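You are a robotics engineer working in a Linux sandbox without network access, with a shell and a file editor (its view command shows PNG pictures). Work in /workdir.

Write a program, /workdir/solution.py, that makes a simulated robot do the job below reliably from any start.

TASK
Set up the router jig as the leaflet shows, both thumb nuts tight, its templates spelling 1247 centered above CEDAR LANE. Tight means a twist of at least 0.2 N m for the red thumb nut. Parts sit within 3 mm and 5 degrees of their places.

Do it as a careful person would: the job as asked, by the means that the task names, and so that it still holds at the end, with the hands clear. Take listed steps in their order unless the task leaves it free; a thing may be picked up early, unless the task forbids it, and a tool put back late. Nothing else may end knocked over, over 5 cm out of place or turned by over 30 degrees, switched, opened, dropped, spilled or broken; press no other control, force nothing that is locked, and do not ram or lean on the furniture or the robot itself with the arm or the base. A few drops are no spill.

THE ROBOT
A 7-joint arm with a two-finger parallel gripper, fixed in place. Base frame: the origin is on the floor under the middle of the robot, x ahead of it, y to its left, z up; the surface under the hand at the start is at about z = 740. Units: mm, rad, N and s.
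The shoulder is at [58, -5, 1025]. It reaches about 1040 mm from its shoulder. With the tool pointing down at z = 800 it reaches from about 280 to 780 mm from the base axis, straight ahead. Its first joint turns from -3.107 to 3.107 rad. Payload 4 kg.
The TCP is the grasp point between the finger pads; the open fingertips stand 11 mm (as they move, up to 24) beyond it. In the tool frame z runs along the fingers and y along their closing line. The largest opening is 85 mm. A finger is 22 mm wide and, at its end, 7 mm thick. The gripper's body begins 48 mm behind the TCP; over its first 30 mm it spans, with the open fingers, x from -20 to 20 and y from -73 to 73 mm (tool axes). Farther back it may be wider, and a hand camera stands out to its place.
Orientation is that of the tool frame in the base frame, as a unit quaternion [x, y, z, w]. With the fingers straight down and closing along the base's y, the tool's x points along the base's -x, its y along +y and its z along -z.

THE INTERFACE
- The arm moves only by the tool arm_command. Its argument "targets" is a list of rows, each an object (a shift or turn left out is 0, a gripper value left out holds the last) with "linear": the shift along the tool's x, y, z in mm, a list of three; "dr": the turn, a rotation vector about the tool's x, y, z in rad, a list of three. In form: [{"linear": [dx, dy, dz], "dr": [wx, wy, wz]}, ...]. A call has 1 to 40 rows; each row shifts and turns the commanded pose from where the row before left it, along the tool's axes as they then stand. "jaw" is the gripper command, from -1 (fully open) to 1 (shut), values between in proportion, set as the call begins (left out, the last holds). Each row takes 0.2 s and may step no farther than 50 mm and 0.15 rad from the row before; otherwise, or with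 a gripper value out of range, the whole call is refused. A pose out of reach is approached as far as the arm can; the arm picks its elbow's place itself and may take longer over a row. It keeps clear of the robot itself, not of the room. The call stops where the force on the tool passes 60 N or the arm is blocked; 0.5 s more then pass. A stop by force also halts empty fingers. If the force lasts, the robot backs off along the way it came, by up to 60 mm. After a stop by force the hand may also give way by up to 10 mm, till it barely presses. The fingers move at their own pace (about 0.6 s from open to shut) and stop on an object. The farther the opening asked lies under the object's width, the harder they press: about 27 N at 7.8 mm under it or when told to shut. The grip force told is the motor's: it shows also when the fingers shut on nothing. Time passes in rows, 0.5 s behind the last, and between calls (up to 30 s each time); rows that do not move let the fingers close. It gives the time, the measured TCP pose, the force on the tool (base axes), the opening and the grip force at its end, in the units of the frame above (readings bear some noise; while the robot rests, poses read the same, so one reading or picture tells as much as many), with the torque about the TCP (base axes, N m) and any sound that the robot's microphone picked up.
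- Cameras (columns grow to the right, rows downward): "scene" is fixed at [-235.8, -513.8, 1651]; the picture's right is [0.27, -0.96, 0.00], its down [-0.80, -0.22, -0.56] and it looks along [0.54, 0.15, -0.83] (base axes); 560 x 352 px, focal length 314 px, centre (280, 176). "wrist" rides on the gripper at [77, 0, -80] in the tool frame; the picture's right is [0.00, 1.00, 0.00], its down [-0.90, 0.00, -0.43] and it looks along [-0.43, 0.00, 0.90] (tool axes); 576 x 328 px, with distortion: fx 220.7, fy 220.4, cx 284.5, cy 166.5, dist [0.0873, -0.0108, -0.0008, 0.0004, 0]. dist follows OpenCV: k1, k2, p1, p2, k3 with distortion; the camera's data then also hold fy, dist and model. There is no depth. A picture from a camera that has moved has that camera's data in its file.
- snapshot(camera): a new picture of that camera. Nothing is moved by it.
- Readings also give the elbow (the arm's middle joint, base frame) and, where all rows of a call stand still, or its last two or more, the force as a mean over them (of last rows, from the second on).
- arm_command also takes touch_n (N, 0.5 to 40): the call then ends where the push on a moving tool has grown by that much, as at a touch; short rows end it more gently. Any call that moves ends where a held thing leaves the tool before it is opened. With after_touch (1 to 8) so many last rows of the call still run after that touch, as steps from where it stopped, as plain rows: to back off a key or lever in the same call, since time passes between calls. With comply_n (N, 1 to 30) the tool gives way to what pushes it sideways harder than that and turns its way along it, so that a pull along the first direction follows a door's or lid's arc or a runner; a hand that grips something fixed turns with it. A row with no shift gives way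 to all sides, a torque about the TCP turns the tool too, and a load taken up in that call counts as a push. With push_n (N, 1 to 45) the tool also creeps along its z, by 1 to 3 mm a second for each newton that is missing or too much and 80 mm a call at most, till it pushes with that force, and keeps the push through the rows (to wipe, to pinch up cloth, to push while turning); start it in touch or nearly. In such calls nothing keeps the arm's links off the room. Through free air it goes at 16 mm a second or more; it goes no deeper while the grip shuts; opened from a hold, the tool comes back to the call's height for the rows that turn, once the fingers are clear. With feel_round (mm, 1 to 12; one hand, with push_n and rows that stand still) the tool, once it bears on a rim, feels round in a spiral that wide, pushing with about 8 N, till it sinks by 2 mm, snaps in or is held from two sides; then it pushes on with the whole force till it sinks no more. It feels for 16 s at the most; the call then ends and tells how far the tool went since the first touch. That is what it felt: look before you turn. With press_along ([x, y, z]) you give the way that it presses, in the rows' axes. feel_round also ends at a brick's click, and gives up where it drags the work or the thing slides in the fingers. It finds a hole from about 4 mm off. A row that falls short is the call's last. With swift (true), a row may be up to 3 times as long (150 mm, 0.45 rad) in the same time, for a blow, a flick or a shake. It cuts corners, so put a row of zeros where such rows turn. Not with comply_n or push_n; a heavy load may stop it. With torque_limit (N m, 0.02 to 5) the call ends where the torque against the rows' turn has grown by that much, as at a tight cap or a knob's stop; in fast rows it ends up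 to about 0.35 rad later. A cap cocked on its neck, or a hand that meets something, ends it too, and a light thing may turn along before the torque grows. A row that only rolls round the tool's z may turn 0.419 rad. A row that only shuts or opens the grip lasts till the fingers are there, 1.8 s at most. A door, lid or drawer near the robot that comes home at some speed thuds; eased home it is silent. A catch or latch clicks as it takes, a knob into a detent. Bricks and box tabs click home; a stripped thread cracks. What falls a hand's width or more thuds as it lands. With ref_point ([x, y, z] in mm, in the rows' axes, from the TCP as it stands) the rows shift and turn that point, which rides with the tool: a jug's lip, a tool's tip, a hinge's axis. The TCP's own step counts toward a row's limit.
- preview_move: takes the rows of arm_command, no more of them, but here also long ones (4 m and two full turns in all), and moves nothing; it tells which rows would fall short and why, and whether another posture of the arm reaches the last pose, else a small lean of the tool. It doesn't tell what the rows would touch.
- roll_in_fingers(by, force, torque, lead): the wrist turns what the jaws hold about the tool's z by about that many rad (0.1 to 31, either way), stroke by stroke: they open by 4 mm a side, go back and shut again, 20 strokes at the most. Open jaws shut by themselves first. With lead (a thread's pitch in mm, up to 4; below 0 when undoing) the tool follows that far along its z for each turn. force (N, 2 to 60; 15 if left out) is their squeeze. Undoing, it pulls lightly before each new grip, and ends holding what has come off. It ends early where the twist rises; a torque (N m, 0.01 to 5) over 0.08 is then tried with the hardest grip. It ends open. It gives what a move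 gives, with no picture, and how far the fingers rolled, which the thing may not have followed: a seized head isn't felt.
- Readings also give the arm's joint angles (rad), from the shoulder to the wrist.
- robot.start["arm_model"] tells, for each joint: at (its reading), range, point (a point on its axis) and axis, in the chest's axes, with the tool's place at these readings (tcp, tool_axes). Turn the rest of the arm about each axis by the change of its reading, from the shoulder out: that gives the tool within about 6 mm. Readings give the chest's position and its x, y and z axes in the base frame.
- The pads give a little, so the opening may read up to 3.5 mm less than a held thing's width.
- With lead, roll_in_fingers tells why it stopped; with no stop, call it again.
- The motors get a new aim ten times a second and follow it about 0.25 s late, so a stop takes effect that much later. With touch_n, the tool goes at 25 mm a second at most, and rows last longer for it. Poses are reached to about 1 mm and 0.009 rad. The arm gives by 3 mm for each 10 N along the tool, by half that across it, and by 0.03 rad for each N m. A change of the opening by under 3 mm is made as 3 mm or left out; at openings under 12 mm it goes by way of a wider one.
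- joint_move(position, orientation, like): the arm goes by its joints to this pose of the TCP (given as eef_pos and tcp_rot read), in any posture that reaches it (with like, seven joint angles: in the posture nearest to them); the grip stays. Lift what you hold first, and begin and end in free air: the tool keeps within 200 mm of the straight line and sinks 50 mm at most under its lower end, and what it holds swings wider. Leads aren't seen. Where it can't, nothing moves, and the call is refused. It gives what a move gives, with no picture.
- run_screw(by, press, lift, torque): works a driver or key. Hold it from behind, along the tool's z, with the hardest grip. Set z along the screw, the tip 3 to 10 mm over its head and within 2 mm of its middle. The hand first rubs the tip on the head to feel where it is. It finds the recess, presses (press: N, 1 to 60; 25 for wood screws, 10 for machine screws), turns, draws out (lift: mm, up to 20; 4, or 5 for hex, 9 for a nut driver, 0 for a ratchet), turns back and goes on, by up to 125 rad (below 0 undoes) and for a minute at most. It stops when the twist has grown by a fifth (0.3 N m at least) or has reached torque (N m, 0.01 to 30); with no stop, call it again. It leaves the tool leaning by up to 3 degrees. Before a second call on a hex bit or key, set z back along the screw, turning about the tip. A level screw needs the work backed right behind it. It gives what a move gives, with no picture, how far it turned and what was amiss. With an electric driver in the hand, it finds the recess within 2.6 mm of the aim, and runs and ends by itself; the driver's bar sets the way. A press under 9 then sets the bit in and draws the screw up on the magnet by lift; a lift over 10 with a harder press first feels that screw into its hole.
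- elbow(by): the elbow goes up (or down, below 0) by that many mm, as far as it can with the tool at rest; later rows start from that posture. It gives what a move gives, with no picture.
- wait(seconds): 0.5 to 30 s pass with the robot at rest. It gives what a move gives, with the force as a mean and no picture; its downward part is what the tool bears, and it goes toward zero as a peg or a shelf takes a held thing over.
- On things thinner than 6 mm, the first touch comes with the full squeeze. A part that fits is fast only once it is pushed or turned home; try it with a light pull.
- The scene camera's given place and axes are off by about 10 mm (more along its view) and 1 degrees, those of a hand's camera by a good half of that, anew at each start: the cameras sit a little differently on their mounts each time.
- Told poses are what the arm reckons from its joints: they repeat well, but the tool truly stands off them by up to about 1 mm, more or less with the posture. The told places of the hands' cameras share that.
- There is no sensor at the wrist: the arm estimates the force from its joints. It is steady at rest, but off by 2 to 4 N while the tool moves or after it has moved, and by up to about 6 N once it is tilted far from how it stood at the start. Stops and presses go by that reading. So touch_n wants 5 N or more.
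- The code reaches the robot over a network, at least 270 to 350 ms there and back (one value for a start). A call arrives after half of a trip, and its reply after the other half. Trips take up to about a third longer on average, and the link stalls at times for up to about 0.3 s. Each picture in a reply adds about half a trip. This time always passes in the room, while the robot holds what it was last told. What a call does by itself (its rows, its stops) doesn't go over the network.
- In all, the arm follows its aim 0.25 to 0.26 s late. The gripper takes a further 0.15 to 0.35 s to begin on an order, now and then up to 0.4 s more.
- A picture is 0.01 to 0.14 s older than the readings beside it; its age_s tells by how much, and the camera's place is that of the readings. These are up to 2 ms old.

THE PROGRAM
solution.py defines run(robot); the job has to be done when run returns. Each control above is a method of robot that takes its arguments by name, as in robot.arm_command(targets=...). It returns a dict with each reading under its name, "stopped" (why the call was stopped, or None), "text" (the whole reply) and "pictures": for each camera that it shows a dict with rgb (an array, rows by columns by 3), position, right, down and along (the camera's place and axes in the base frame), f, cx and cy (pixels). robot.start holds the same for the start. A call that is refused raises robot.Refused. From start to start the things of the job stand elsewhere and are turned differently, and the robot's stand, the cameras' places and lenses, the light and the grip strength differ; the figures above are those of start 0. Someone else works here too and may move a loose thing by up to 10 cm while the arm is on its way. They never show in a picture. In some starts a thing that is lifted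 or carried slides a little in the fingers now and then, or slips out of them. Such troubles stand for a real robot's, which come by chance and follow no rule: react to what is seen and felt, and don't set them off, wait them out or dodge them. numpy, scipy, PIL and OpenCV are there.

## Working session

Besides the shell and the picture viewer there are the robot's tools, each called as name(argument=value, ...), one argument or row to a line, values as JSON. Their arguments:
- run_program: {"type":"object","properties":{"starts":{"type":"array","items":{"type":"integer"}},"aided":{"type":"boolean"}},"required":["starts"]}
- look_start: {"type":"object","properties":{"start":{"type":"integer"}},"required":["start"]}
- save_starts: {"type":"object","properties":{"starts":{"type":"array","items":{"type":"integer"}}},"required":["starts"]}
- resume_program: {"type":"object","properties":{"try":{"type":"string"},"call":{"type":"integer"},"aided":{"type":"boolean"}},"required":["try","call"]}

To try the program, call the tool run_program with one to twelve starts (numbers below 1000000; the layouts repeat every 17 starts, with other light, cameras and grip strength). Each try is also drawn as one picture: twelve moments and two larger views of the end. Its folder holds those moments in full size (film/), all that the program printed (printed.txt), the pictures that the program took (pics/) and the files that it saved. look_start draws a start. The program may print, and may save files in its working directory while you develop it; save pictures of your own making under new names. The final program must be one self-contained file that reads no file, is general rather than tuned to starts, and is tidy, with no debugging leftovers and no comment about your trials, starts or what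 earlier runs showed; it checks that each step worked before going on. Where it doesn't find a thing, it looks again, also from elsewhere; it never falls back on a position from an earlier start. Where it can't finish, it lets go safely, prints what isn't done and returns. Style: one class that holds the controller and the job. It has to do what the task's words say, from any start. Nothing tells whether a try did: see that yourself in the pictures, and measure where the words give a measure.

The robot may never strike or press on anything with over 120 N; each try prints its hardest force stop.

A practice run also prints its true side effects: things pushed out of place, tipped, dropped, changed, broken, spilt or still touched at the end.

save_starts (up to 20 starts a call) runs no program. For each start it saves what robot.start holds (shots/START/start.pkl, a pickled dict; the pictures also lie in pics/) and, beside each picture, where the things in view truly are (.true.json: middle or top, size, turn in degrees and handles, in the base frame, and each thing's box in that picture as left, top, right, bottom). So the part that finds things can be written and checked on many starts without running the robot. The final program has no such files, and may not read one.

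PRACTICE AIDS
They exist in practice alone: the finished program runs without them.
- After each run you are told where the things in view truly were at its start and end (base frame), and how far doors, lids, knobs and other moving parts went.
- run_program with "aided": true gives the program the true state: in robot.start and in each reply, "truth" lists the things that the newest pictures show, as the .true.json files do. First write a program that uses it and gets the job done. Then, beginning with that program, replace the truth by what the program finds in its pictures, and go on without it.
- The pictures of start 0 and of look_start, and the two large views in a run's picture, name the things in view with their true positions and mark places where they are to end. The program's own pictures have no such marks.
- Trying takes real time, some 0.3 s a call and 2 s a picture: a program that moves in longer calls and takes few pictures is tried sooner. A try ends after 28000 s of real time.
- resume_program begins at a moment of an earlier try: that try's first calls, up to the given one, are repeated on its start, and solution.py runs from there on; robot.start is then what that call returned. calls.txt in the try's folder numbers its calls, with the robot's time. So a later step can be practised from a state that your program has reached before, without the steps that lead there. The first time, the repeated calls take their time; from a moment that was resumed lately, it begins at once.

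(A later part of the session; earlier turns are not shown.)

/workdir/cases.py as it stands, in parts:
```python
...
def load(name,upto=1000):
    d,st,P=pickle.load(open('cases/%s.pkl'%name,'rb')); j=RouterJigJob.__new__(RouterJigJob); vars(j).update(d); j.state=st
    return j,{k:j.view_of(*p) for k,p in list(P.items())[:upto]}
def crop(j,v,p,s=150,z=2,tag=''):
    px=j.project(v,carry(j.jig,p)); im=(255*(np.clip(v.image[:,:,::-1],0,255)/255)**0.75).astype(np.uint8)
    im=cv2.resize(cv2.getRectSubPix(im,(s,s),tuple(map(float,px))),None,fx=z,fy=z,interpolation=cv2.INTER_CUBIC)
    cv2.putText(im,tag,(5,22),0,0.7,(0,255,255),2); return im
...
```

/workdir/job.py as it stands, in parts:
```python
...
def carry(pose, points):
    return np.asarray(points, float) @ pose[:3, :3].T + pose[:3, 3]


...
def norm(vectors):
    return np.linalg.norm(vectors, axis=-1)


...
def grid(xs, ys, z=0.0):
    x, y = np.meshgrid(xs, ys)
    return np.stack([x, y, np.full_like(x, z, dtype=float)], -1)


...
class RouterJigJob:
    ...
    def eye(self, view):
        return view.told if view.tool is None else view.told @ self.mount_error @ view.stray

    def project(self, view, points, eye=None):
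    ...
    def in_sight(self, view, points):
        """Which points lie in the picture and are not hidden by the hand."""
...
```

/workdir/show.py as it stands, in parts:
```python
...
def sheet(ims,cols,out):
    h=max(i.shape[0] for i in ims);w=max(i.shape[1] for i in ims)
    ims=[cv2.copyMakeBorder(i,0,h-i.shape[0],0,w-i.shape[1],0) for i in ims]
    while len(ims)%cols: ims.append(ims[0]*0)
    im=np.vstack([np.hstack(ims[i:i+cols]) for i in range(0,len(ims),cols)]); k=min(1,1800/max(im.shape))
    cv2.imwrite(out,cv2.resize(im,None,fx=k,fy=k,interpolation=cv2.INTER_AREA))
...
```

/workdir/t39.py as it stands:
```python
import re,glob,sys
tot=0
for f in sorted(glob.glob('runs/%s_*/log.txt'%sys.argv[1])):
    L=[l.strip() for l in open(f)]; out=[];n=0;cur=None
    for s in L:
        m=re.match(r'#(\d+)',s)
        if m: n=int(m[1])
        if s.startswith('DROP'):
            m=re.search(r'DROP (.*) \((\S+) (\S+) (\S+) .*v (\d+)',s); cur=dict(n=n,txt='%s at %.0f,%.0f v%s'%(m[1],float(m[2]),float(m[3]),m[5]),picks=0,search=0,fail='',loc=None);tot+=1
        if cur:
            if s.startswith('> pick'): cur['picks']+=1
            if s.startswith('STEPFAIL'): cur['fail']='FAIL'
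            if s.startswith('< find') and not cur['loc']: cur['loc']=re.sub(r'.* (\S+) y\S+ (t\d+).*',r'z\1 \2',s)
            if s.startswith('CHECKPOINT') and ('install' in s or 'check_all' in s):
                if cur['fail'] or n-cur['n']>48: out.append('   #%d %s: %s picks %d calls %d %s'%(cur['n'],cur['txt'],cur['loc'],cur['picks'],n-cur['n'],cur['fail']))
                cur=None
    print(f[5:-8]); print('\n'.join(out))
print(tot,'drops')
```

run_program(
  starts=[400,401,402,403,404,405,406,407,408,409],
)

```text
start 400: the program ran to its end; ended at 1899 s after 677 calls; force stops 0; side effects: none; picture: runs/026_start400/film.png
truly, at the start (base frame, mm): router jig bed middle [326.0, -428.0, 775.0], turned -135.0 degrees; narrow pin rail middle [140.0, -270.0, 764.0], turned -134.0 degrees; wide pin rail middle [177.0, -305.0, 764.0], turned -134.0 degrees; narrow pin rail middle [214.0, -340.0, 764.0], turned -134.0 degrees; clamp bar middle [621.0, -221.0, 753.0], turned 135.0 degrees; clamp bar middle [174.0, -720.0, 752.0], turned 95.0 degrees; number one template middle [511.0, -111.0, 753.0], turned -135.0 degrees; number two template middle [51.0, -571.0, 753.0], turned -135.0 degrees; number four template middle [411.0, -96.0, 753.0], turned -135.0 degrees; number seven template middle [-33.0, -655.0, 753.0], turned -135.0 degrees; letter c template middle [-49.0, -555.0, 753.0], turned -135.0 degrees; letter e template middle [496.0, -11.0, 753.0], turned -135.0 degrees; letter d template middle [72.0, -788.0, 753.0], turned 41.0 degrees; letter a template middle [527.0, -212.0, 753.0], turned -135.0 degrees; letter r template middle [-31.0, -497.0, 753.0], turned 37.0 degrees; letter l template middle [417.0, -10.0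, 751.0], turned -116.0 degrees
truly, at the end (base frame, mm): router jig bed middle [326.0, -428.0, 775.0], turned -135.0 degrees; narrow pin rail middle [283.0, -386.0, 787.0], turned -135.0 degrees; wide pin rail middle [327.0, -428.0, 787.0], turned -135.0 degrees; narrow pin rail middle [368.0, -470.0, 787.0], turned -135.0 degrees; clamp bar middle [471.0, -284.0, 794.0], turned -135.0 degrees; clamp bar middle [181.0, -573.0, 794.0], turned -135.0 degrees; number one template middle [391.0, -417.0, 794.0], turned -135.0 degrees; number two template middle [366.0, -442.0, 794.0], turned -135.0 degrees; number four template middle [340.0, -468.0, 794.0], turned -135.0 degrees; number seven template middle [315.0, -493.0, 794.0], turned -135.0 degrees; letter c template middle [413.0, -287.0, 794.0], turned -135.0 degrees; letter e template middle [388.0, -312.0, 794.0], turned -135.0 degrees; letter d template middle [363.0, -337.0, 794.0], turned -135.0 degrees; letter a template middle [235.0, -465.0, 794.0], turned -135.0 degrees; letter r template middle [311.0, -388.0, 794.0], turned -135.0 degrees; letter l template middle [261.0, -439.0, 794.0], turned -135.0 degrees
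The jig is set up: 1247 above CEDAR LANE, both nuts tight.

start 401: the program ran to its end; ended at 1782 s after 676 calls; force stops 0; side effects: none; picture: runs/026_start401/film.png
truly, at the start (base frame, mm): router jig bed middle [432.0, -393.0, 775.0], turned -135.0 degrees; narrow pin rail middle [279.0, -218.0, 764.0], turned -137.0 degrees; wide pin rail middle [314.0, -256.0, 764.0], turned -137.0 degrees; narrow pin rail middle [348.0, -293.0, 764.0], turned -137.0 degrees; clamp bar middle [774.0, -191.0, 752.0], turned -100.0 degrees; clamp bar middle [260.0, -693.0, 753.0], turned 156.0 degrees; number one template middle [617.0, -76.0, 753.0], turned -135.0 degrees; number two template middle [174.0, -539.0, 753.0], turned 126.0 degrees; number four template middle [473.0, -23.0, 750.0], turned 160.0 degrees; number seven template middle [73.0, -620.0, 753.0], turned -135.0 degrees; letter c template middle [57.0, -520.0, 753.0], turned -135.0 degrees; letter e template middle [613.0, 73.0, 751.0], turned 124.0 degrees; letter d template middle [216.0, -594.0, 753.0], turned -135.0 degrees; letter a template middle [634.0, -177.0, 753.0], turned -135.0 degrees; letter r template middle [100.0, -477.0, 753.0], turned -135.0 degrees; letter l template middle [559.0, -18.0, 753.0], turned -135.0 degrees
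truly, at the end (base frame, mm): router jig bed middle [432.0, -393.0, 775.0], turned -135.0 degrees; narrow pin rail middle [389.0, -350.0, 787.0], turned -135.0 degrees; wide pin rail middle [431.0, -393.0, 787.0], turned -135.0 degrees; narrow pin rail middle [475.0, -435.0, 787.0], turned -135.0 degrees; clamp bar middle [577.0, -248.0, 794.0], turned -135.0 degrees; clamp bar middle [287.0, -538.0, 794.0], turned -135.0 degrees; number one template middle [497.0, -382.0, 794.0], turned -135.0 degrees; number two template middle [472.0, -407.0, 794.0], turned -135.0 degrees; number four template middle [446.0, -433.0, 794.0], turned -135.0 degrees; number seven template middle [421.0, -458.0, 794.0], turned -135.0 degrees; letter c template middle [519.0, -252.0, 794.0], turned -135.0 degrees; letter e template middle [494.0, -276.0, 794.0], turned -135.0 degrees; letter d template middle [469.0, -302.0, 794.0], turned -135.0 degrees; letter a template middle [341.0, -429.0, 794.0], turned -135.0 degrees; letter r template middle [418.0, -353.0, 794.0], turned -135.0 degrees; letter l template middle [367.0, -404.0, 794.0], turned -135.0 degrees
The jig is set up: 1247 above CEDAR LANE, both nuts tight.

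start 402: the program ran to its end; ended at 1868 s after 696 calls; force stops 0; side effects: none; picture: runs/026_start402/film.png
truly, at the start (base frame, mm): router jig bed middle [483.0, 78.0, 775.0], turned -90.0 degrees; narrow pin rail middle [248.0, 78.0, 764.0], turned -90.0 degrees; wide pin rail middle [299.0, 78.0, 764.0], turned -90.0 degrees; narrow pin rail middle [350.0, 78.0, 764.0], turned -90.0 degrees; clamp bar middle [578.0, 414.0, 751.0], turned -7.0 degrees; clamp bar middle [554.0, -283.0, 753.0], turned -179.0 degrees; number one template middle [390.0, 433.0, 753.0], turned -90.0 degrees; number two template middle [352.0, -219.0, 753.0], turned 167.0 degrees; number four template middle [281.0, 369.0, 753.0], turned 55.0 degrees; number seven template middle [398.0, -344.0, 753.0], turned -89.0 degrees; letter c template middle [316.0, -285.0, 753.0], turned -89.0 degrees; letter e template middle [274.0, 527.0, 753.0], turned -163.0 degrees; letter d template middle [480.0, -223.0, 753.0], turned -89.0 degrees; letter a template middle [518.0, 523.0, 753.0], turned 177.0 degrees; letter r template middle [285.0, -222.0, 753.0], turned 176.0 degrees; letter l template middle [308.0, 433.0, 753.0], turned -90.0 degrees
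truly, at the end (base frame, mm): router jig bed middle [483.0, 78.0, 775.0], turned -90.0 degrees; narrow pin rail middle [423.0, 77.0, 787.0], turned -90.0 degrees; wide pin rail middle [483.0, 78.0, 787.0], turned -90.0 degrees; narrow pin rail middle [543.0, 77.0, 787.0], turned -90.0 degrees; clamp bar middle [482.0, -127.0, 794.0], turned -90.0 degrees; clamp bar middle [483.0, 283.0, 794.0], turned -90.0 degrees; number one template middle [522.0, 132.0, 794.0], turned -90.0 degrees; number two template middle [522.0, 96.0, 794.0], turned -90.0 degrees; number four template middle [522.0, 60.0, 794.0], turned -90.0 degrees; number seven template middle [521.0, 24.0, 794.0], turned -90.0 degrees; letter c template middle [445.0, 240.0, 794.0], turned -90.0 degrees; letter e template middle [445.0, 204.0, 794.0], turned -90.0 degrees; letter d template middle [445.0, 168.0, 794.0], turned -90.0 degrees; letter a template middle [444.0, 132.0, 794.0], turned -90.0 degrees; letter r template middle [445.0, 96.0, 794.0], turned -90.0 degrees; letter l template middle [444.0, 24.0, 794.0], turned -90.0 degrees
The jig is set up: 1247 above CEDAR LANE, both nuts tight.

start 403: the program ran to its end; ended at 1795 s after 661 calls; force stops 0; side effects: none; picture: runs/026_start403/film.png
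truly, at the start (base frame, mm): router jig bed middle [483.0, -22.0, 775.0], turned -90.0 degrees; narrow pin rail middle [258.0, -36.0, 764.0], turned -90.0 degrees; wide pin rail middle [308.0, -36.0, 764.0], turned -90.0 degrees; narrow pin rail middle [360.0, -36.0, 764.0], turned -90.0 degrees; clamp bar middle [560.0, 357.0, 753.0], turned -159.0 degrees; clamp bar middle [546.0, -377.0, 753.0], turned -180.0 degrees; number one template middle [390.0, 333.0, 753.0], turned -90.0 degrees; number two template middle [390.0, -317.0, 753.0], turned -90.0 degrees; number four template middle [304.0, 249.0, 753.0], turned -144.0 degrees; number seven template middle [390.0, -437.0, 753.0], turned -90.0 degrees; letter c template middle [308.0, -377.0, 753.0], turned -90.0 degrees; letter e template middle [308.0, 393.0, 753.0], turned -90.0 degrees; letter d template middle [473.0, -317.0, 753.0], turned -90.0 degrees; letter a template middle [473.0, 273.0, 753.0], turned -90.0 degrees; letter r template middle [291.0, -322.0, 753.0], turned 111.0 degrees; letter l template middle [308.0, 333.0, 753.0], turned -90.0 degrees
truly, at the end (base frame, mm): router jig bed middle [483.0, -22.0, 775.0], turned -90.0 degrees; narrow pin rail middle [423.0, -21.0, 787.0], turned -90.0 degrees; wide pin rail middle [483.0, -22.0, 787.0], turned -90.0 degrees; narrow pin rail middle [543.0, -21.0, 787.0], turned -90.0 degrees; clamp bar middle [483.0, -226.0, 794.0], turned 90.0 degrees; clamp bar middle [482.0, 184.0, 794.0], turned -90.0 degrees; number one template middle [521.0, 33.0, 794.0], turned -90.0 degrees; number two template middle [521.0, -4.0, 794.0], turned -90.0 degrees; number four template middle [521.0, -39.0, 794.0], turned -90.0 degrees; number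 seven template middle [521.0, -76.0, 794.0], turned -90.0 degrees; letter c template middle [444.0, 140.0, 794.0], turned -90.0 degrees; letter e template middle [444.0, 104.0, 794.0], turned -90.0 degrees; letter d template middle [444.0, 68.0, 794.0], turned -90.0 degrees; letter a template middle [444.0, -112.0, 794.0], turned -90.0 degrees; letter r template middle [444.0, -3.0, 794.0], turned -90.0 degrees; letter l template middle [444.0, -75.0, 794.0], turned -90.0 degrees
The jig is set up: 1247 above CEDAR LANE, both nuts tight.

start 404: the program ran to its end; ended at 1766 s after 666 calls; force stops 0; side effects: none; picture: runs/026_start404/film.png
truly, at the start (base frame, mm): router jig bed middle [432.0, -322.0, 775.0], turned -135.0 degrees; narrow pin rail middle [261.0, -168.0, 764.0], turned -133.0 degrees; wide pin rail middle [298.0, -203.0, 764.0], turned -133.0 degrees; narrow pin rail middle [335.0, -238.0, 764.0], turned -133.0 degrees; clamp bar middle [799.0, -35.0, 752.0], turned 109.0 degrees; clamp bar middle [225.0, -617.0, 753.0], turned 135.0 degrees; number one template middle [617.0, -5.0, 753.0], turned -135.0 degrees; number two template middle [158.0, -465.0, 753.0], turned -135.0 degrees; number four template middle [499.0, 0.0, 753.0], turned -83.0 degrees; number seven template middle [78.0, -558.0, 753.0], turned 101.0 degrees; letter c template middle [98.0, -431.0, 753.0], turned -54.0 degrees; letter e template middle [602.0, 95.0, 753.0], turned -135.0 degrees; letter d template middle [179.0, -554.0, 753.0], turned 141.0 degrees; letter a template middle [652.0, -151.0, 753.0], turned -60.0 degrees; letter r template middle [64.0, -362.0, 750.0], turned -25.0 degrees; letter l template middle [559.0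, 53.0, 753.0], turned -135.0 degrees
truly, at the end (base frame, mm): router jig bed middle [432.0, -322.0, 775.0], turned -135.0 degrees; narrow pin rail middle [389.0, -279.0, 787.0], turned -135.0 degrees; wide pin rail middle [432.0, -321.0, 787.0], turned -135.0 degrees; narrow pin rail middle [474.0, -364.0, 787.0], turned -135.0 degrees; clamp bar middle [286.0, -466.0, 794.0], turned 45.0 degrees; clamp bar middle [577.0, -177.0, 794.0], turned -135.0 degrees; number one template middle [497.0, -310.0, 794.0], turned -135.0 degrees; number two template middle [472.0, -336.0, 794.0], turned -135.0 degrees; number four template middle [446.0, -361.0, 794.0], turned -135.0 degrees; number seven template middle [421.0, -387.0, 794.0], turned -135.0 degrees; letter c template middle [520.0, -180.0, 794.0], turned -135.0 degrees; letter e template middle [494.0, -206.0, 794.0], turned -135.0 degrees; letter d template middle [469.0, -231.0, 794.0], turned -135.0 degrees; letter a template middle [341.0, -358.0, 794.0], turned -135.0 degrees; letter r template middle [418.0, -282.0, 794.0], turned -135.0 degrees; letter l template middle [367.0, -332.0, 794.0], turned -135.0 degrees
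The jig is set up: 1247 above CEDAR LANE, both nuts tight.

start 405: the program ran to its end; ended at 1800 s after 688 calls; force stops 0; side effects: none; picture: runs/026_start405/film.png
truly, at the start (base frame, mm): router jig bed middle [467.0, -357.0, 775.0], turned -135.0 degrees; narrow pin rail middle [312.0, -179.0, 764.0], turned -134.0 degrees; wide pin rail middle [349.0, -215.0, 764.0], turned -134.0 degrees; narrow pin rail middle [385.0, -250.0, 764.0], turned -134.0 degrees; clamp bar middle [763.0, -151.0, 753.0], turned 135.0 degrees; clamp bar middle [222.0, -713.0, 753.0], turned -67.0 degrees; number one template middle [653.0, -40.0, 753.0], turned -135.0 degrees; number two template middle [193.0, -500.0, 753.0], turned -135.0 degrees; number four template middle [552.0, -25.0, 753.0], turned -135.0 degrees; number seven template middle [108.0, -585.0, 753.0], turned -135.0 degrees; letter c template middle [93.0, -484.0, 753.0], turned -135.0 degrees; letter e template middle [625.0, 86.0, 753.0], turned -129.0 degrees; letter d template middle [233.0, -564.0, 753.0], turned 89.0 degrees; letter a template middle [669.0, -142.0, 753.0], turned -135.0 degrees; letter r template middle [135.0, -442.0, 753.0], turned -135.0 degrees; letter l template middle [595.0, 18.0, 753.0], turned -135.0 degrees
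truly, at the end (base frame, mm): router jig bed middle [467.0, -357.0, 775.0], turned -135.0 degrees; narrow pin rail middle [425.0, -314.0, 787.0], turned -135.0 degrees; wide pin rail middle [467.0, -356.0, 787.0], turned -135.0 degrees; narrow pin rail middle [510.0, -399.0, 787.0], turned -135.0 degrees; clamp bar middle [612.0, -212.0, 794.0], turned 45.0 degrees; clamp bar middle [323.0, -502.0, 794.0], turned 45.0 degrees; number one template middle [533.0, -345.0, 794.0], turned -135.0 degrees; number two template middle [507.0, -371.0, 794.0], turned -135.0 degrees; number four template middle [482.0, -396.0, 794.0], turned -135.0 degrees; number seven template middle [457.0, -421.0, 794.0], turned -135.0 degrees; letter c template middle [555.0, -215.0, 794.0], turned -135.0 degrees; letter e template middle [529.0, -240.0, 794.0], turned -135.0 degrees; letter d template middle [504.0, -266.0, 794.0], turned -135.0 degrees; letter a template middle [479.0, -291.0, 794.0], turned -135.0 degrees; letter r template middle [453.0, -316.0, 794.0], turned -135.0 degrees; letter l template middle [402.0, -368.0, 794.0], turned -135.0 degrees
The jig is set up: 1247 above CEDAR LANE, both nuts tight.

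start 406: the program ran to its end; ended at 1834 s after 688 calls; force stops 0; side effects: none; picture: runs/026_start406/film.png
truly, at the start (base frame, mm): router jig bed middle [467.0, -357.0, 775.0], turned -135.0 degrees; narrow pin rail middle [289.0, -204.0, 764.0], turned -133.0 degrees; wide pin rail middle [326.0, -239.0, 764.0], turned -133.0 degrees; narrow pin rail middle [363.0, -274.0, 764.0], turned -133.0 degrees; clamp bar middle [852.0, -101.0, 753.0], turned 149.0 degrees; clamp bar middle [238.0, -711.0, 753.0], turned -64.0 degrees; number one template middle [668.0, -38.0, 753.0], turned -133.0 degrees; number two template middle [311.0, -616.0, 753.0], turned -79.0 degrees; number four template middle [541.0, -6.0, 753.0], turned 166.0 degrees; number seven template middle [101.0, -587.0, 753.0], turned -134.0 degrees; letter c template middle [83.0, -487.0, 753.0], turned -134.0 degrees; letter e template middle [611.0, 108.0, 750.0], turned 56.0 degrees; letter d template middle [203.0, -603.0, 753.0], turned -24.0 degrees; letter a template middle [677.0, -152.0, 753.0], turned -54.0 degrees; letter r template middle [124.0, -444.0, 753.0], turned -134.0 degrees; letter l template middle [608.0, 18.0, 753.0], turned -133.0 degrees
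truly, at the end (base frame, mm): router jig bed middle [468.0, -357.0, 775.0], turned -135.0 degrees; narrow pin rail middle [425.0, -314.0, 787.0], turned -135.0 degrees; wide pin rail middle [468.0, -357.0, 787.0], turned -135.0 degrees; narrow pin rail middle [509.0, -400.0, 787.0], turned -135.0 degrees; clamp bar middle [613.0, -211.0, 794.0], turned 45.0 degrees; clamp bar middle [323.0, -502.0, 794.0], turned 45.0 degrees; number one template middle [532.0, -346.0, 794.0], turned -135.0 degrees; number two template middle [508.0, -372.0, 794.0], turned -135.0 degrees; number four template middle [482.0, -397.0, 794.0], turned -135.0 degrees; number seven template middle [456.0, -423.0, 794.0], turned -135.0 degrees; letter c template middle [555.0, -216.0, 794.0], turned -135.0 degrees; letter e template middle [530.0, -241.0, 794.0], turned -135.0 degrees; letter d template middle [505.0, -266.0, 794.0], turned -135.0 degrees; letter a template middle [377.0, -394.0, 794.0], turned -135.0 degrees; letter r template middle [453.0, -317.0, 794.0], turned -135.0 degrees; letter l template middle [403.0, -368.0, 794.0], turned -137.0 degrees
The jig is set up: 1247 above CEDAR LANE, both nuts tight.

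start 407: the program ran to its end; ended at 1985 s after 755 calls; force stops 0; side effects: none; picture: runs/026_start407/film.png
truly, at the start (base frame, mm): router jig bed middle [538.0, -357.0, 775.0], turned -135.0 degrees; narrow pin rail middle [372.0, -191.0, 764.0], turned -135.0 degrees; wide pin rail middle [408.0, -227.0, 764.0], turned -135.0 degrees; narrow pin rail middle [510.0, -217.0, 762.0], turned -136.0 degrees; clamp bar middle [834.0, -151.0, 753.0], turned 135.0 degrees; clamp bar middle [369.0, -671.0, 749.0], turned 135.0 degrees; number one template middle [723.0, -40.0, 753.0], turned -135.0 degrees; number two template middle [264.0, -504.0, 753.0], turned -137.0 degrees; number four template middle [597.0, -44.0, 753.0], turned 46.0 degrees; number seven template middle [175.0, -609.0, 753.0], turned -138.0 degrees; letter c template middle [164.0, -486.0, 753.0], turned -137.0 degrees; letter e template middle [744.0, 89.0, 750.0], turned -148.0 degrees; letter d template middle [314.0, -586.0, 753.0], turned -64.0 degrees; letter a template middle [740.0, -142.0, 753.0], turned -135.0 degrees; letter r template middle [207.0, -445.0, 753.0], turned -137.0 degrees; letter l template middle [650.0, 69.0, 753.0], turned -117.0 degrees
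truly, at the end (base frame, mm): router jig bed middle [538.0, -357.0, 775.0], turned -135.0 degrees; narrow pin rail middle [496.0, -314.0, 787.0], turned -135.0 degrees; wide pin rail middle [538.0, -357.0, 787.0], turned -135.0 degrees; narrow pin rail middle [581.0, -399.0, 787.0], turned -135.0 degrees; clamp bar middle [684.0, -212.0, 794.0], turned 45.0 degrees; clamp bar middle [394.0, -503.0, 794.0], turned -135.0 degrees; number one template middle [603.0, -345.0, 794.0], turned -135.0 degrees; number two template middle [578.0, -371.0, 794.0], turned -135.0 degrees; number four template middle [553.0, -397.0, 794.0], turned -135.0 degrees; number seven template middle [527.0, -422.0, 794.0], turned -135.0 degrees; letter c template middle [626.0, -215.0, 794.0], turned -135.0 degrees; letter e template middle [600.0, -241.0, 794.0], turned -137.0 degrees; letter d template middle [574.0, -266.0, 794.0], turned -135.0 degrees; letter a template middle [447.0, -393.0, 794.0], turned -135.0 degrees; letter r template middle [523.0, -317.0, 794.0], turned -135.0 degrees; letter l template middle [472.0, -368.0, 794.0], turned -135.0 degrees
The jig is set up: 1247 above CEDAR LANE, both nuts tight.

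start 408: the program ran to its end; ended at 1663 s after 627 calls; force stops 0; side effects: none; picture: runs/026_start408/film.png
truly, at the start (base frame, mm): router jig bed middle [397.0, -357.0, 775.0], turned -135.0 degrees; narrow pin rail middle [230.0, -191.0, 764.0], turned -135.0 degrees; wide pin rail middle [266.0, -227.0, 764.0], turned -135.0 degrees; narrow pin rail middle [303.0, -263.0, 764.0], turned -135.0 degrees; clamp bar middle [692.0, -151.0, 753.0], turned 135.0 degrees; clamp bar middle [186.0, -658.0, 753.0], turned 137.0 degrees; number one template middle [582.0, -40.0, 753.0], turned -135.0 degrees; number two template middle [113.0, -508.0, 753.0], turned -133.0 degrees; number four template middle [455.0, -37.0, 753.0], turned 155.0 degrees; number seven template middle [31.0, -596.0, 753.0], turned -133.0 degrees; letter c template middle [29.0, -500.0, 753.0], turned 46.0 degrees; letter e template middle [566.0, 60.0, 753.0], turned -135.0 degrees; letter d template middle [153.0, -594.0, 753.0], turned -78.0 degrees; letter a template middle [598.0, -142.0, 753.0], turned -135.0 degrees; letter r template middle [53.0, -452.0, 753.0], turned -133.0 degrees; letter l template middle [487.0, 57.0, 751.0], turned -159.0 degrees
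truly, at the end (base frame, mm): router jig bed middle [397.0, -357.0, 775.0], turned -135.0 degrees; narrow pin rail middle [355.0, -316.0, 787.0], turned -135.0 degrees; wide pin rail middle [397.0, -357.0, 787.0], turned -135.0 degrees; narrow pin rail middle [439.0, -400.0, 787.0], turned -135.0 degrees; clamp bar middle [542.0, -213.0, 794.0], turned 45.0 degrees; clamp bar middle [252.0, -503.0, 794.0], turned -135.0 degrees; number one template middle [462.0, -347.0, 794.0], turned -135.0 degrees; number two template middle [436.0, -372.0, 794.0], turned -135.0 degrees; number four template middle [411.0, -397.0, 794.0], turned -135.0 degrees; number seven template middle [385.0, -423.0, 794.0], turned -135.0 degrees; letter c template middle [485.0, -216.0, 794.0], turned -135.0 degrees; letter e template middle [459.0, -242.0, 794.0], turned -135.0 degrees; letter d template middle [433.0, -267.0, 794.0], turned -135.0 degrees; letter a template middle [408.0, -292.0, 794.0], turned -135.0 degrees; letter r template middle [382.0, -318.0, 794.0], turned -135.0 degrees; letter l template middle [331.0, -369.0, 794.0], turned -135.0 degrees
The jig is set up: 1247 above CEDAR LANE, both nuts tight.

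start 409: the program ran to its end; ended at 1979 s after 716 calls; force stops 0; side effects: none; picture: runs/026_start409/film.png
truly, at the start (base frame, mm): router jig bed middle [483.0, 78.0, 775.0], turned -90.0 degrees; narrow pin rail middle [258.0, 82.0, 764.0], turned -90.0 degrees; wide pin rail middle [309.0, 83.0, 764.0], turned -90.0 degrees; narrow pin rail middle [360.0, 83.0, 764.0], turned -90.0 degrees; clamp bar middle [554.0, 541.0, 752.0], turned -177.0 degrees; clamp bar middle [546.0, -288.0, 753.0], turned 178.0 degrees; number one template middle [390.0, 433.0, 753.0], turned -90.0 degrees; number two template middle [406.0, -222.0, 753.0], turned 97.0 degrees; number four template middle [308.0, 373.0, 753.0], turned -90.0 degrees; number seven template middle [504.0, -293.0, 753.0], turned -4.0 degrees; letter c template middle [299.0, -243.0, 753.0], turned -158.0 degrees; letter e template middle [289.0, 537.0, 751.0], turned -66.0 degrees; letter d template middle [475.0, -225.0, 753.0], turned -92.0 degrees; letter a template middle [473.0, 373.0, 753.0], turned -90.0 degrees; letter r template middle [381.0, -347.0, 753.0], turned -57.0 degrees; letter l template middle [308.0, 433.0, 753.0], turned -90.0 degrees
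truly, at the end (base frame, mm): router jig bed middle [483.0, 78.0, 775.0], turned -90.0 degrees; narrow pin rail middle [542.0, 78.0, 787.0], turned -90.0 degrees; wide pin rail middle [483.0, 79.0, 787.0], turned -90.0 degrees; narrow pin rail middle [424.0, 79.0, 787.0], turned -90.0 degrees; clamp bar middle [483.0, 283.0, 794.0], turned -90.0 degrees; clamp bar middle [484.0, -126.0, 794.0], turned -90.0 degrees; number one template middle [520.0, 133.0, 794.0], turned -91.0 degrees; number two template middle [520.0, 96.0, 794.0], turned -90.0 degrees; number four template middle [521.0, 60.0, 794.0], turned -90.0 degrees; number seven template middle [520.0, 24.0, 794.0], turned -90.0 degrees; letter c template middle [445.0, 240.0, 794.0], turned -90.0 degrees; letter e template middle [445.0, 204.0, 794.0], turned -90.0 degrees; letter d template middle [445.0, 168.0, 794.0], turned -90.0 degrees; letter a template middle [445.0, 132.0, 794.0], turned -90.0 degrees; letter r template middle [445.0, 96.0, 794.0], turned -90.0 degrees; letter l template middle [445.0, 24.0, 794.0], turned -90.0 degrees
The jig is set up: 1247 above CEDAR LANE, both nuts tight.
```

View /workdir/runs/026_start407/film.png

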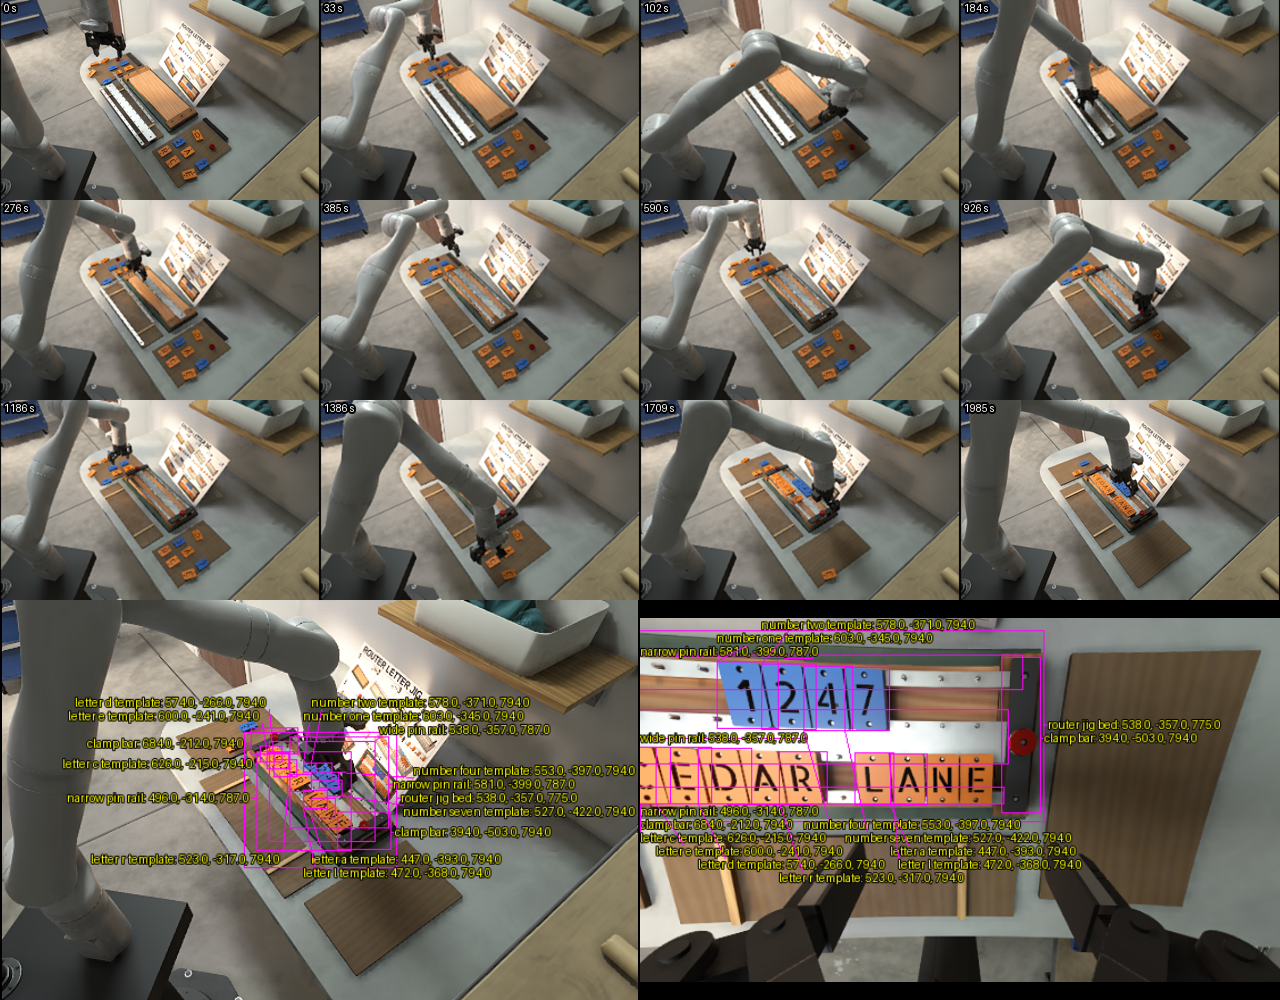

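```bash
cd /workdir; ls runs/026_start407 runs/026_start407/film; for d in runs/026_*; do echo $d $(cat $d/printed.txt | tail -3); done; tail -3 runs/026_start407/calls.txt
```

```text
runs/026_start407:
calls.txt
film
film.png
pics
printed.txt
solution.py

runs/026_start407/film:
00_0s.png
01_33s.png
02_102s.png
03_184s.png
04_276s.png
05_385s.png
06_590s.png
07_926s.png
08_1186s.png
09_1386s.png
10_1709s.png
11_1985s.png
runs/026_start400 The jig is set up: 1247 above CEDAR LANE, both nuts tight.
runs/026_start401 The jig is set up: 1247 above CEDAR LANE, both nuts tight.
runs/026_start402 The jig is set up: 1247 above CEDAR LANE, both nuts tight.
runs/026_start403 The jig is set up: 1247 above CEDAR LANE, both nuts tight.
runs/026_start404 The jig is set up: 1247 above CEDAR LANE, both nuts tight.
runs/026_start405 The jig is set up: 1247 above CEDAR LANE, both nuts tight.
runs/026_start406 The jig is set up: 1247 above CEDAR LANE, both nuts tight.
runs/026_start407 The jig is set up: 1247 above CEDAR LANE, both nuts tight.
runs/026_start408 The jig is set up: 1247 above CEDAR LANE, both nuts tight.
runs/026_start409 The jig is set up: 1247 above CEDAR LANE, both nuts tight.
753 1980.0 s arm_command
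754 1980.4 s snapshot
755 1984.5 s arm_command
```

```bash
cd /workdir; ls cases; cat show.py; cat > t40.py <<'E'
from cases import *
from show import sheet
import sys
for name in ['359_495','364_715','368_677','369_390','370_318','371_222']:
    j,V=load(name,3); print(name,list(V))
    ims=[]
    for k,v in list(V.items())[:2]:
        im=(255*(np.clip(v.image[:,:,::-1],0,255)/255)**0.75).astype(np.uint8); cv2.putText(im,'%s %d'%(name,k),(5,22),0,0.7,(0,255,255),2); ims.append(im)
    globals().setdefault('A',[]).append(ims[0])
sheet(A,2,'v/a.png')
E
python3 t40.py; grep -h DROP runs/025_start3{59,64,68,69,70,71}/log.txt | head -0; python3 t39.py 025 | grep -B1 FAIL
```

```text
340_124.pkl
342_220.pkl
347_82.pkl
348_215.pkl
351_58.pkl
353_162.pkl
354_114.pkl
359_495.pkl
362_243.pkl
364_715.pkl
368_677.pkl
369_390.pkl
370_318.pkl
371_222.pkl
import pickle,cv2,numpy as np,sys
def sheet(ims,cols,out):
    h=max(i.shape[0] for i in ims);w=max(i.shape[1] for i in ims)
    ims=[cv2.copyMakeBorder(i,0,h-i.shape[0],0,w-i.shape[1],0) for i in ims]
    while len(ims)%cols: ims.append(ims[0]*0)
    im=np.vstack([np.hstack(ims[i:i+cols]) for i in range(0,len(ims),cols)]); k=min(1,1800/max(im.shape))
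    cv2.imwrite(out,cv2.resize(im,None,fx=k,fy=k,interpolation=cv2.INTER_AREA))
if __name__=='__main__':
    S=pickle.load(open(sys.argv[1]+'/shots.pkl','rb')); sc=float(sys.argv[2]); cols=int(sys.argv[3])
    ims=[]
    for i in map(int,sys.argv[4:]):
        im=cv2.resize(S[i]['rgb'][:,:,::-1],None,fx=sc,fy=sc,interpolation=cv2.INTER_CUBIC); cv2.putText(im,str(i)+' '+str(S[i].get('tag','')),(5,22),0,0.7,(0,255,255),2); ims.append(im)
    sheet(ims,cols,'v/a.png')
def row(ims,out='v/a.png',h=800):
    ims=[np.ascontiguousarray(np.rot90(i)) if i.shape[1]>i.shape[0] else i for i in ims]
    sheet([np.hstack([cv2.resize(i,(int(i.shape[1]*h/i.shape[0]),h),interpolation=cv2.INTER_AREA) for i in ims])],1,out)
def crops(items,cols,size=(120,120),zoom=4,out='v/a.png'):
    """items: (run, call, centre px or None)"""
    from harness import records
    ims=[]; C={}
    for run,n,px in items:
        if run not in C: C[run]=(records('/workdir/runs/'+run),int(open('/workdir/runs/%s/log.txt'%run).read().split('#')[1].split()[0])-1)
        R,first=C[run]; im=np.ascontiguousarray(np.array(R[n-first][2]['pictures']['wrist']['rgb'])[:,:,::-1])
        if px is not None: im=cv2.getRectSubPix(im,size,tuple(map(float,px)))
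        im=cv2.resize(im,None,fx=zoom,fy=zoom,interpolation=cv2.INTER_CUBIC); cv2.putText(im,'%s %d'%(run[9:],n),(5,22),0,0.7,(0,255,255),2); ims.append(im)
    sheet(ims,cols,out)
def overlay(j,v,kind,pose,zoom=3,pad=25):
    import job
    from job import carry,inverse
    eye=inverse(inverse(j.eye(v))@pose)[:3,3]; E=job.edges_in_view(kind,eye); P=carry(pose,E[:,:3]); px=j.project(v,P)[j.in_sight(v,P)]
    lo=np.maximum(px.min(0)-pad,0).astype(int); hi=(px.max(0)+pad).astype(int)
    im=np.clip(v.image[lo[1]:hi[1],lo[0]:hi[0],::-1],0,255); im=(255*(im/255)**0.6).astype(np.uint8)
    im=cv2.resize(im,None,fx=zoom,fy=zoom,interpolation=cv2.INTER_CUBIC)
    for p in (px-lo+0.5)*zoom-0.5: cv2.circle(im,(int(p[0]*16),int(p[1]*16)),12,(0,255,0),-1,cv2.LINE_AA,4)
    return im
359_495 [498, 500, 502]
364_715 [717, 719, 721]
368_677 [679, 681, 683]
369_390 [393, 395, 397]
370_318 [321, 323, 325]
371_222 [225, 227, 229]
025_start359
   #495 letter R at 106,-64 v1: None picks 0 calls 121 FAIL
--
025_start362
   #243 digit 2 at 82,75 v74: z751.09 t0 picks 19 calls 344 FAIL
--
   #600 letter A at 239,1 v78: z763.64 t12 picks 2 calls 58 
   #715 letter E at 207,-50 v126: None picks 0 calls 116 FAIL
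025_start368
   #677 letter N at -218,-3 v2: None picks 0 calls 119 FAIL
--
   #311 digit 7 at 348,-40 v38: z765.15 t7 picks 2 calls 65 
   #390 letter C at 213,-53 v112: None picks 0 calls 119 FAIL
--
   #199 digit 1 at -134,24 v31: z800.34 t29 picks 2 calls 52 
   #318 digit 7 at 319,-19 v37: None picks 0 calls 121 FAIL
--
025_start371
   #222 digit 2 at 194,-22 v120: None picks 0 calls 121 FAIL
```

View /workdir/v/a.png

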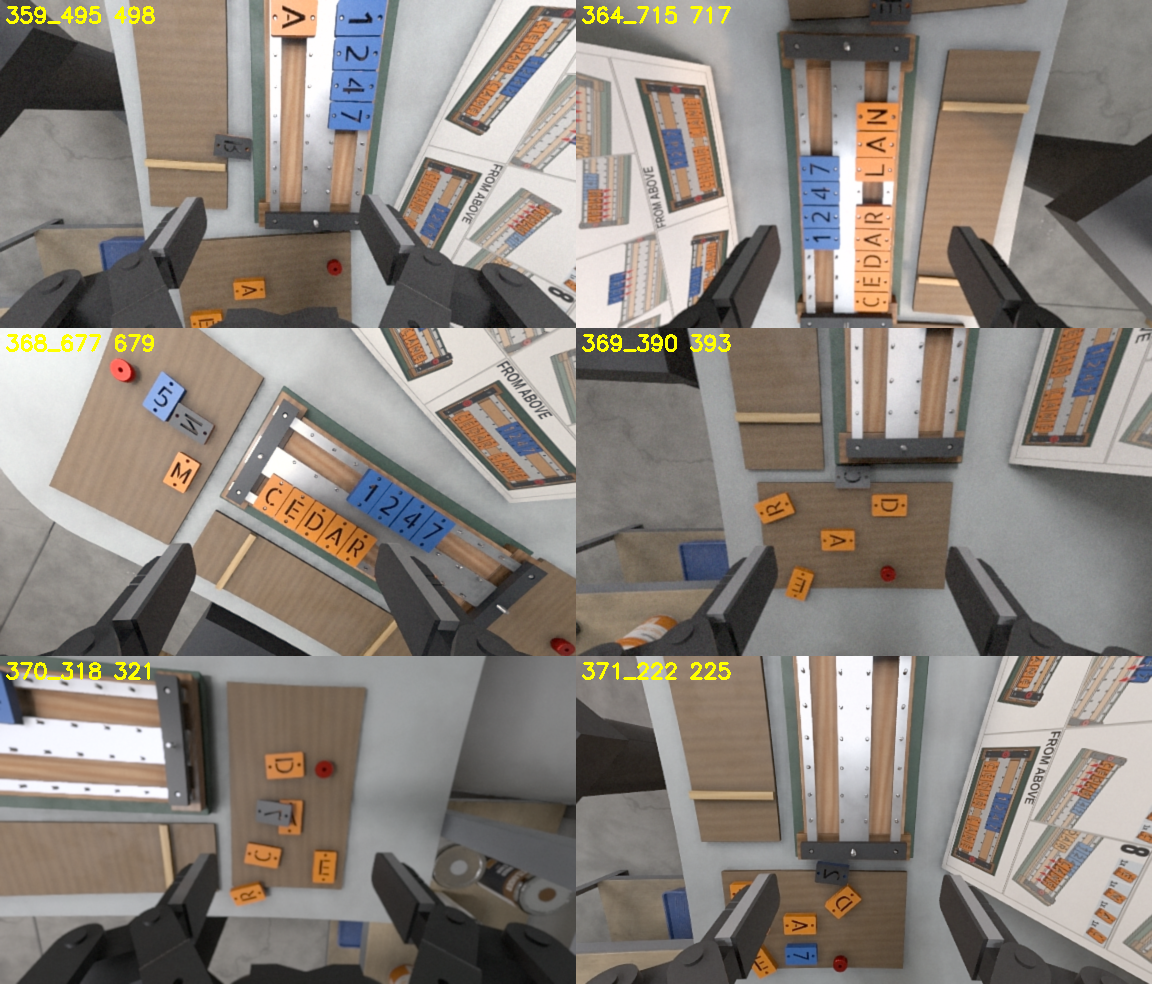

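```bash
cd /workdir; cat > t41.py <<'E'
from cases import *
from show import sheet
px={'359_495':(233,146),'364_715':(316,8),'368_677':(194,99),'369_390':(277,147),'370_318':(275,156),'371_222':(256,217)}
A=[];P={}
for name,p in px.items():
    j,V=load(name); v=V[min(V)]
    g=grid(np.arange(-500,500,2.),np.arange(-300,300,2.),-20).reshape(-1,3); w=carry(j.jig,g); k=norm(j.project(v,w)-p).argmin(); P[name]=g[k]; print(name,g[k])
    vs=sorted((k2 for k2 in V if j.in_sight(V[k2],w[k]+np.array([(20,20,0),(-20,-20,0),(20,-20,0),(-20,20,0)])).all()),key=lambda k2:norm((j.eye(V[k2])[:3,3]-w[k])*(1,1,0.5)))[:5]
    print(vs,len(V))
    A+=[crop(j,V[k2],g[k],75,4,'%s %d'%(name[:3],k2)) for k2 in (vs+vs)[:5]]
sheet(A,5,'v/a.png'); pickle.dump(P,open('cases/flipped_at.pk','wb'))
E
python3 t41.py
```

```text
359_495 [ 102. -124.  -20.]
[572, 516, 586, 514, 500] 59
364_715 [260. -56. -20.]
[723, 801, 799, 747, 791] 62
368_677 [-308.  -22.  -20.]
[776, 774, 719, 717, 681] 60
369_390 [248. -66. -20.]
[479, 413, 469, 477, 423] 60
370_318 [332. -86. -20.]
[405, 399, 343, 341, 349] 59
371_222 [258. -36. -20.]
[311, 309, 255, 253, 301] 60
```

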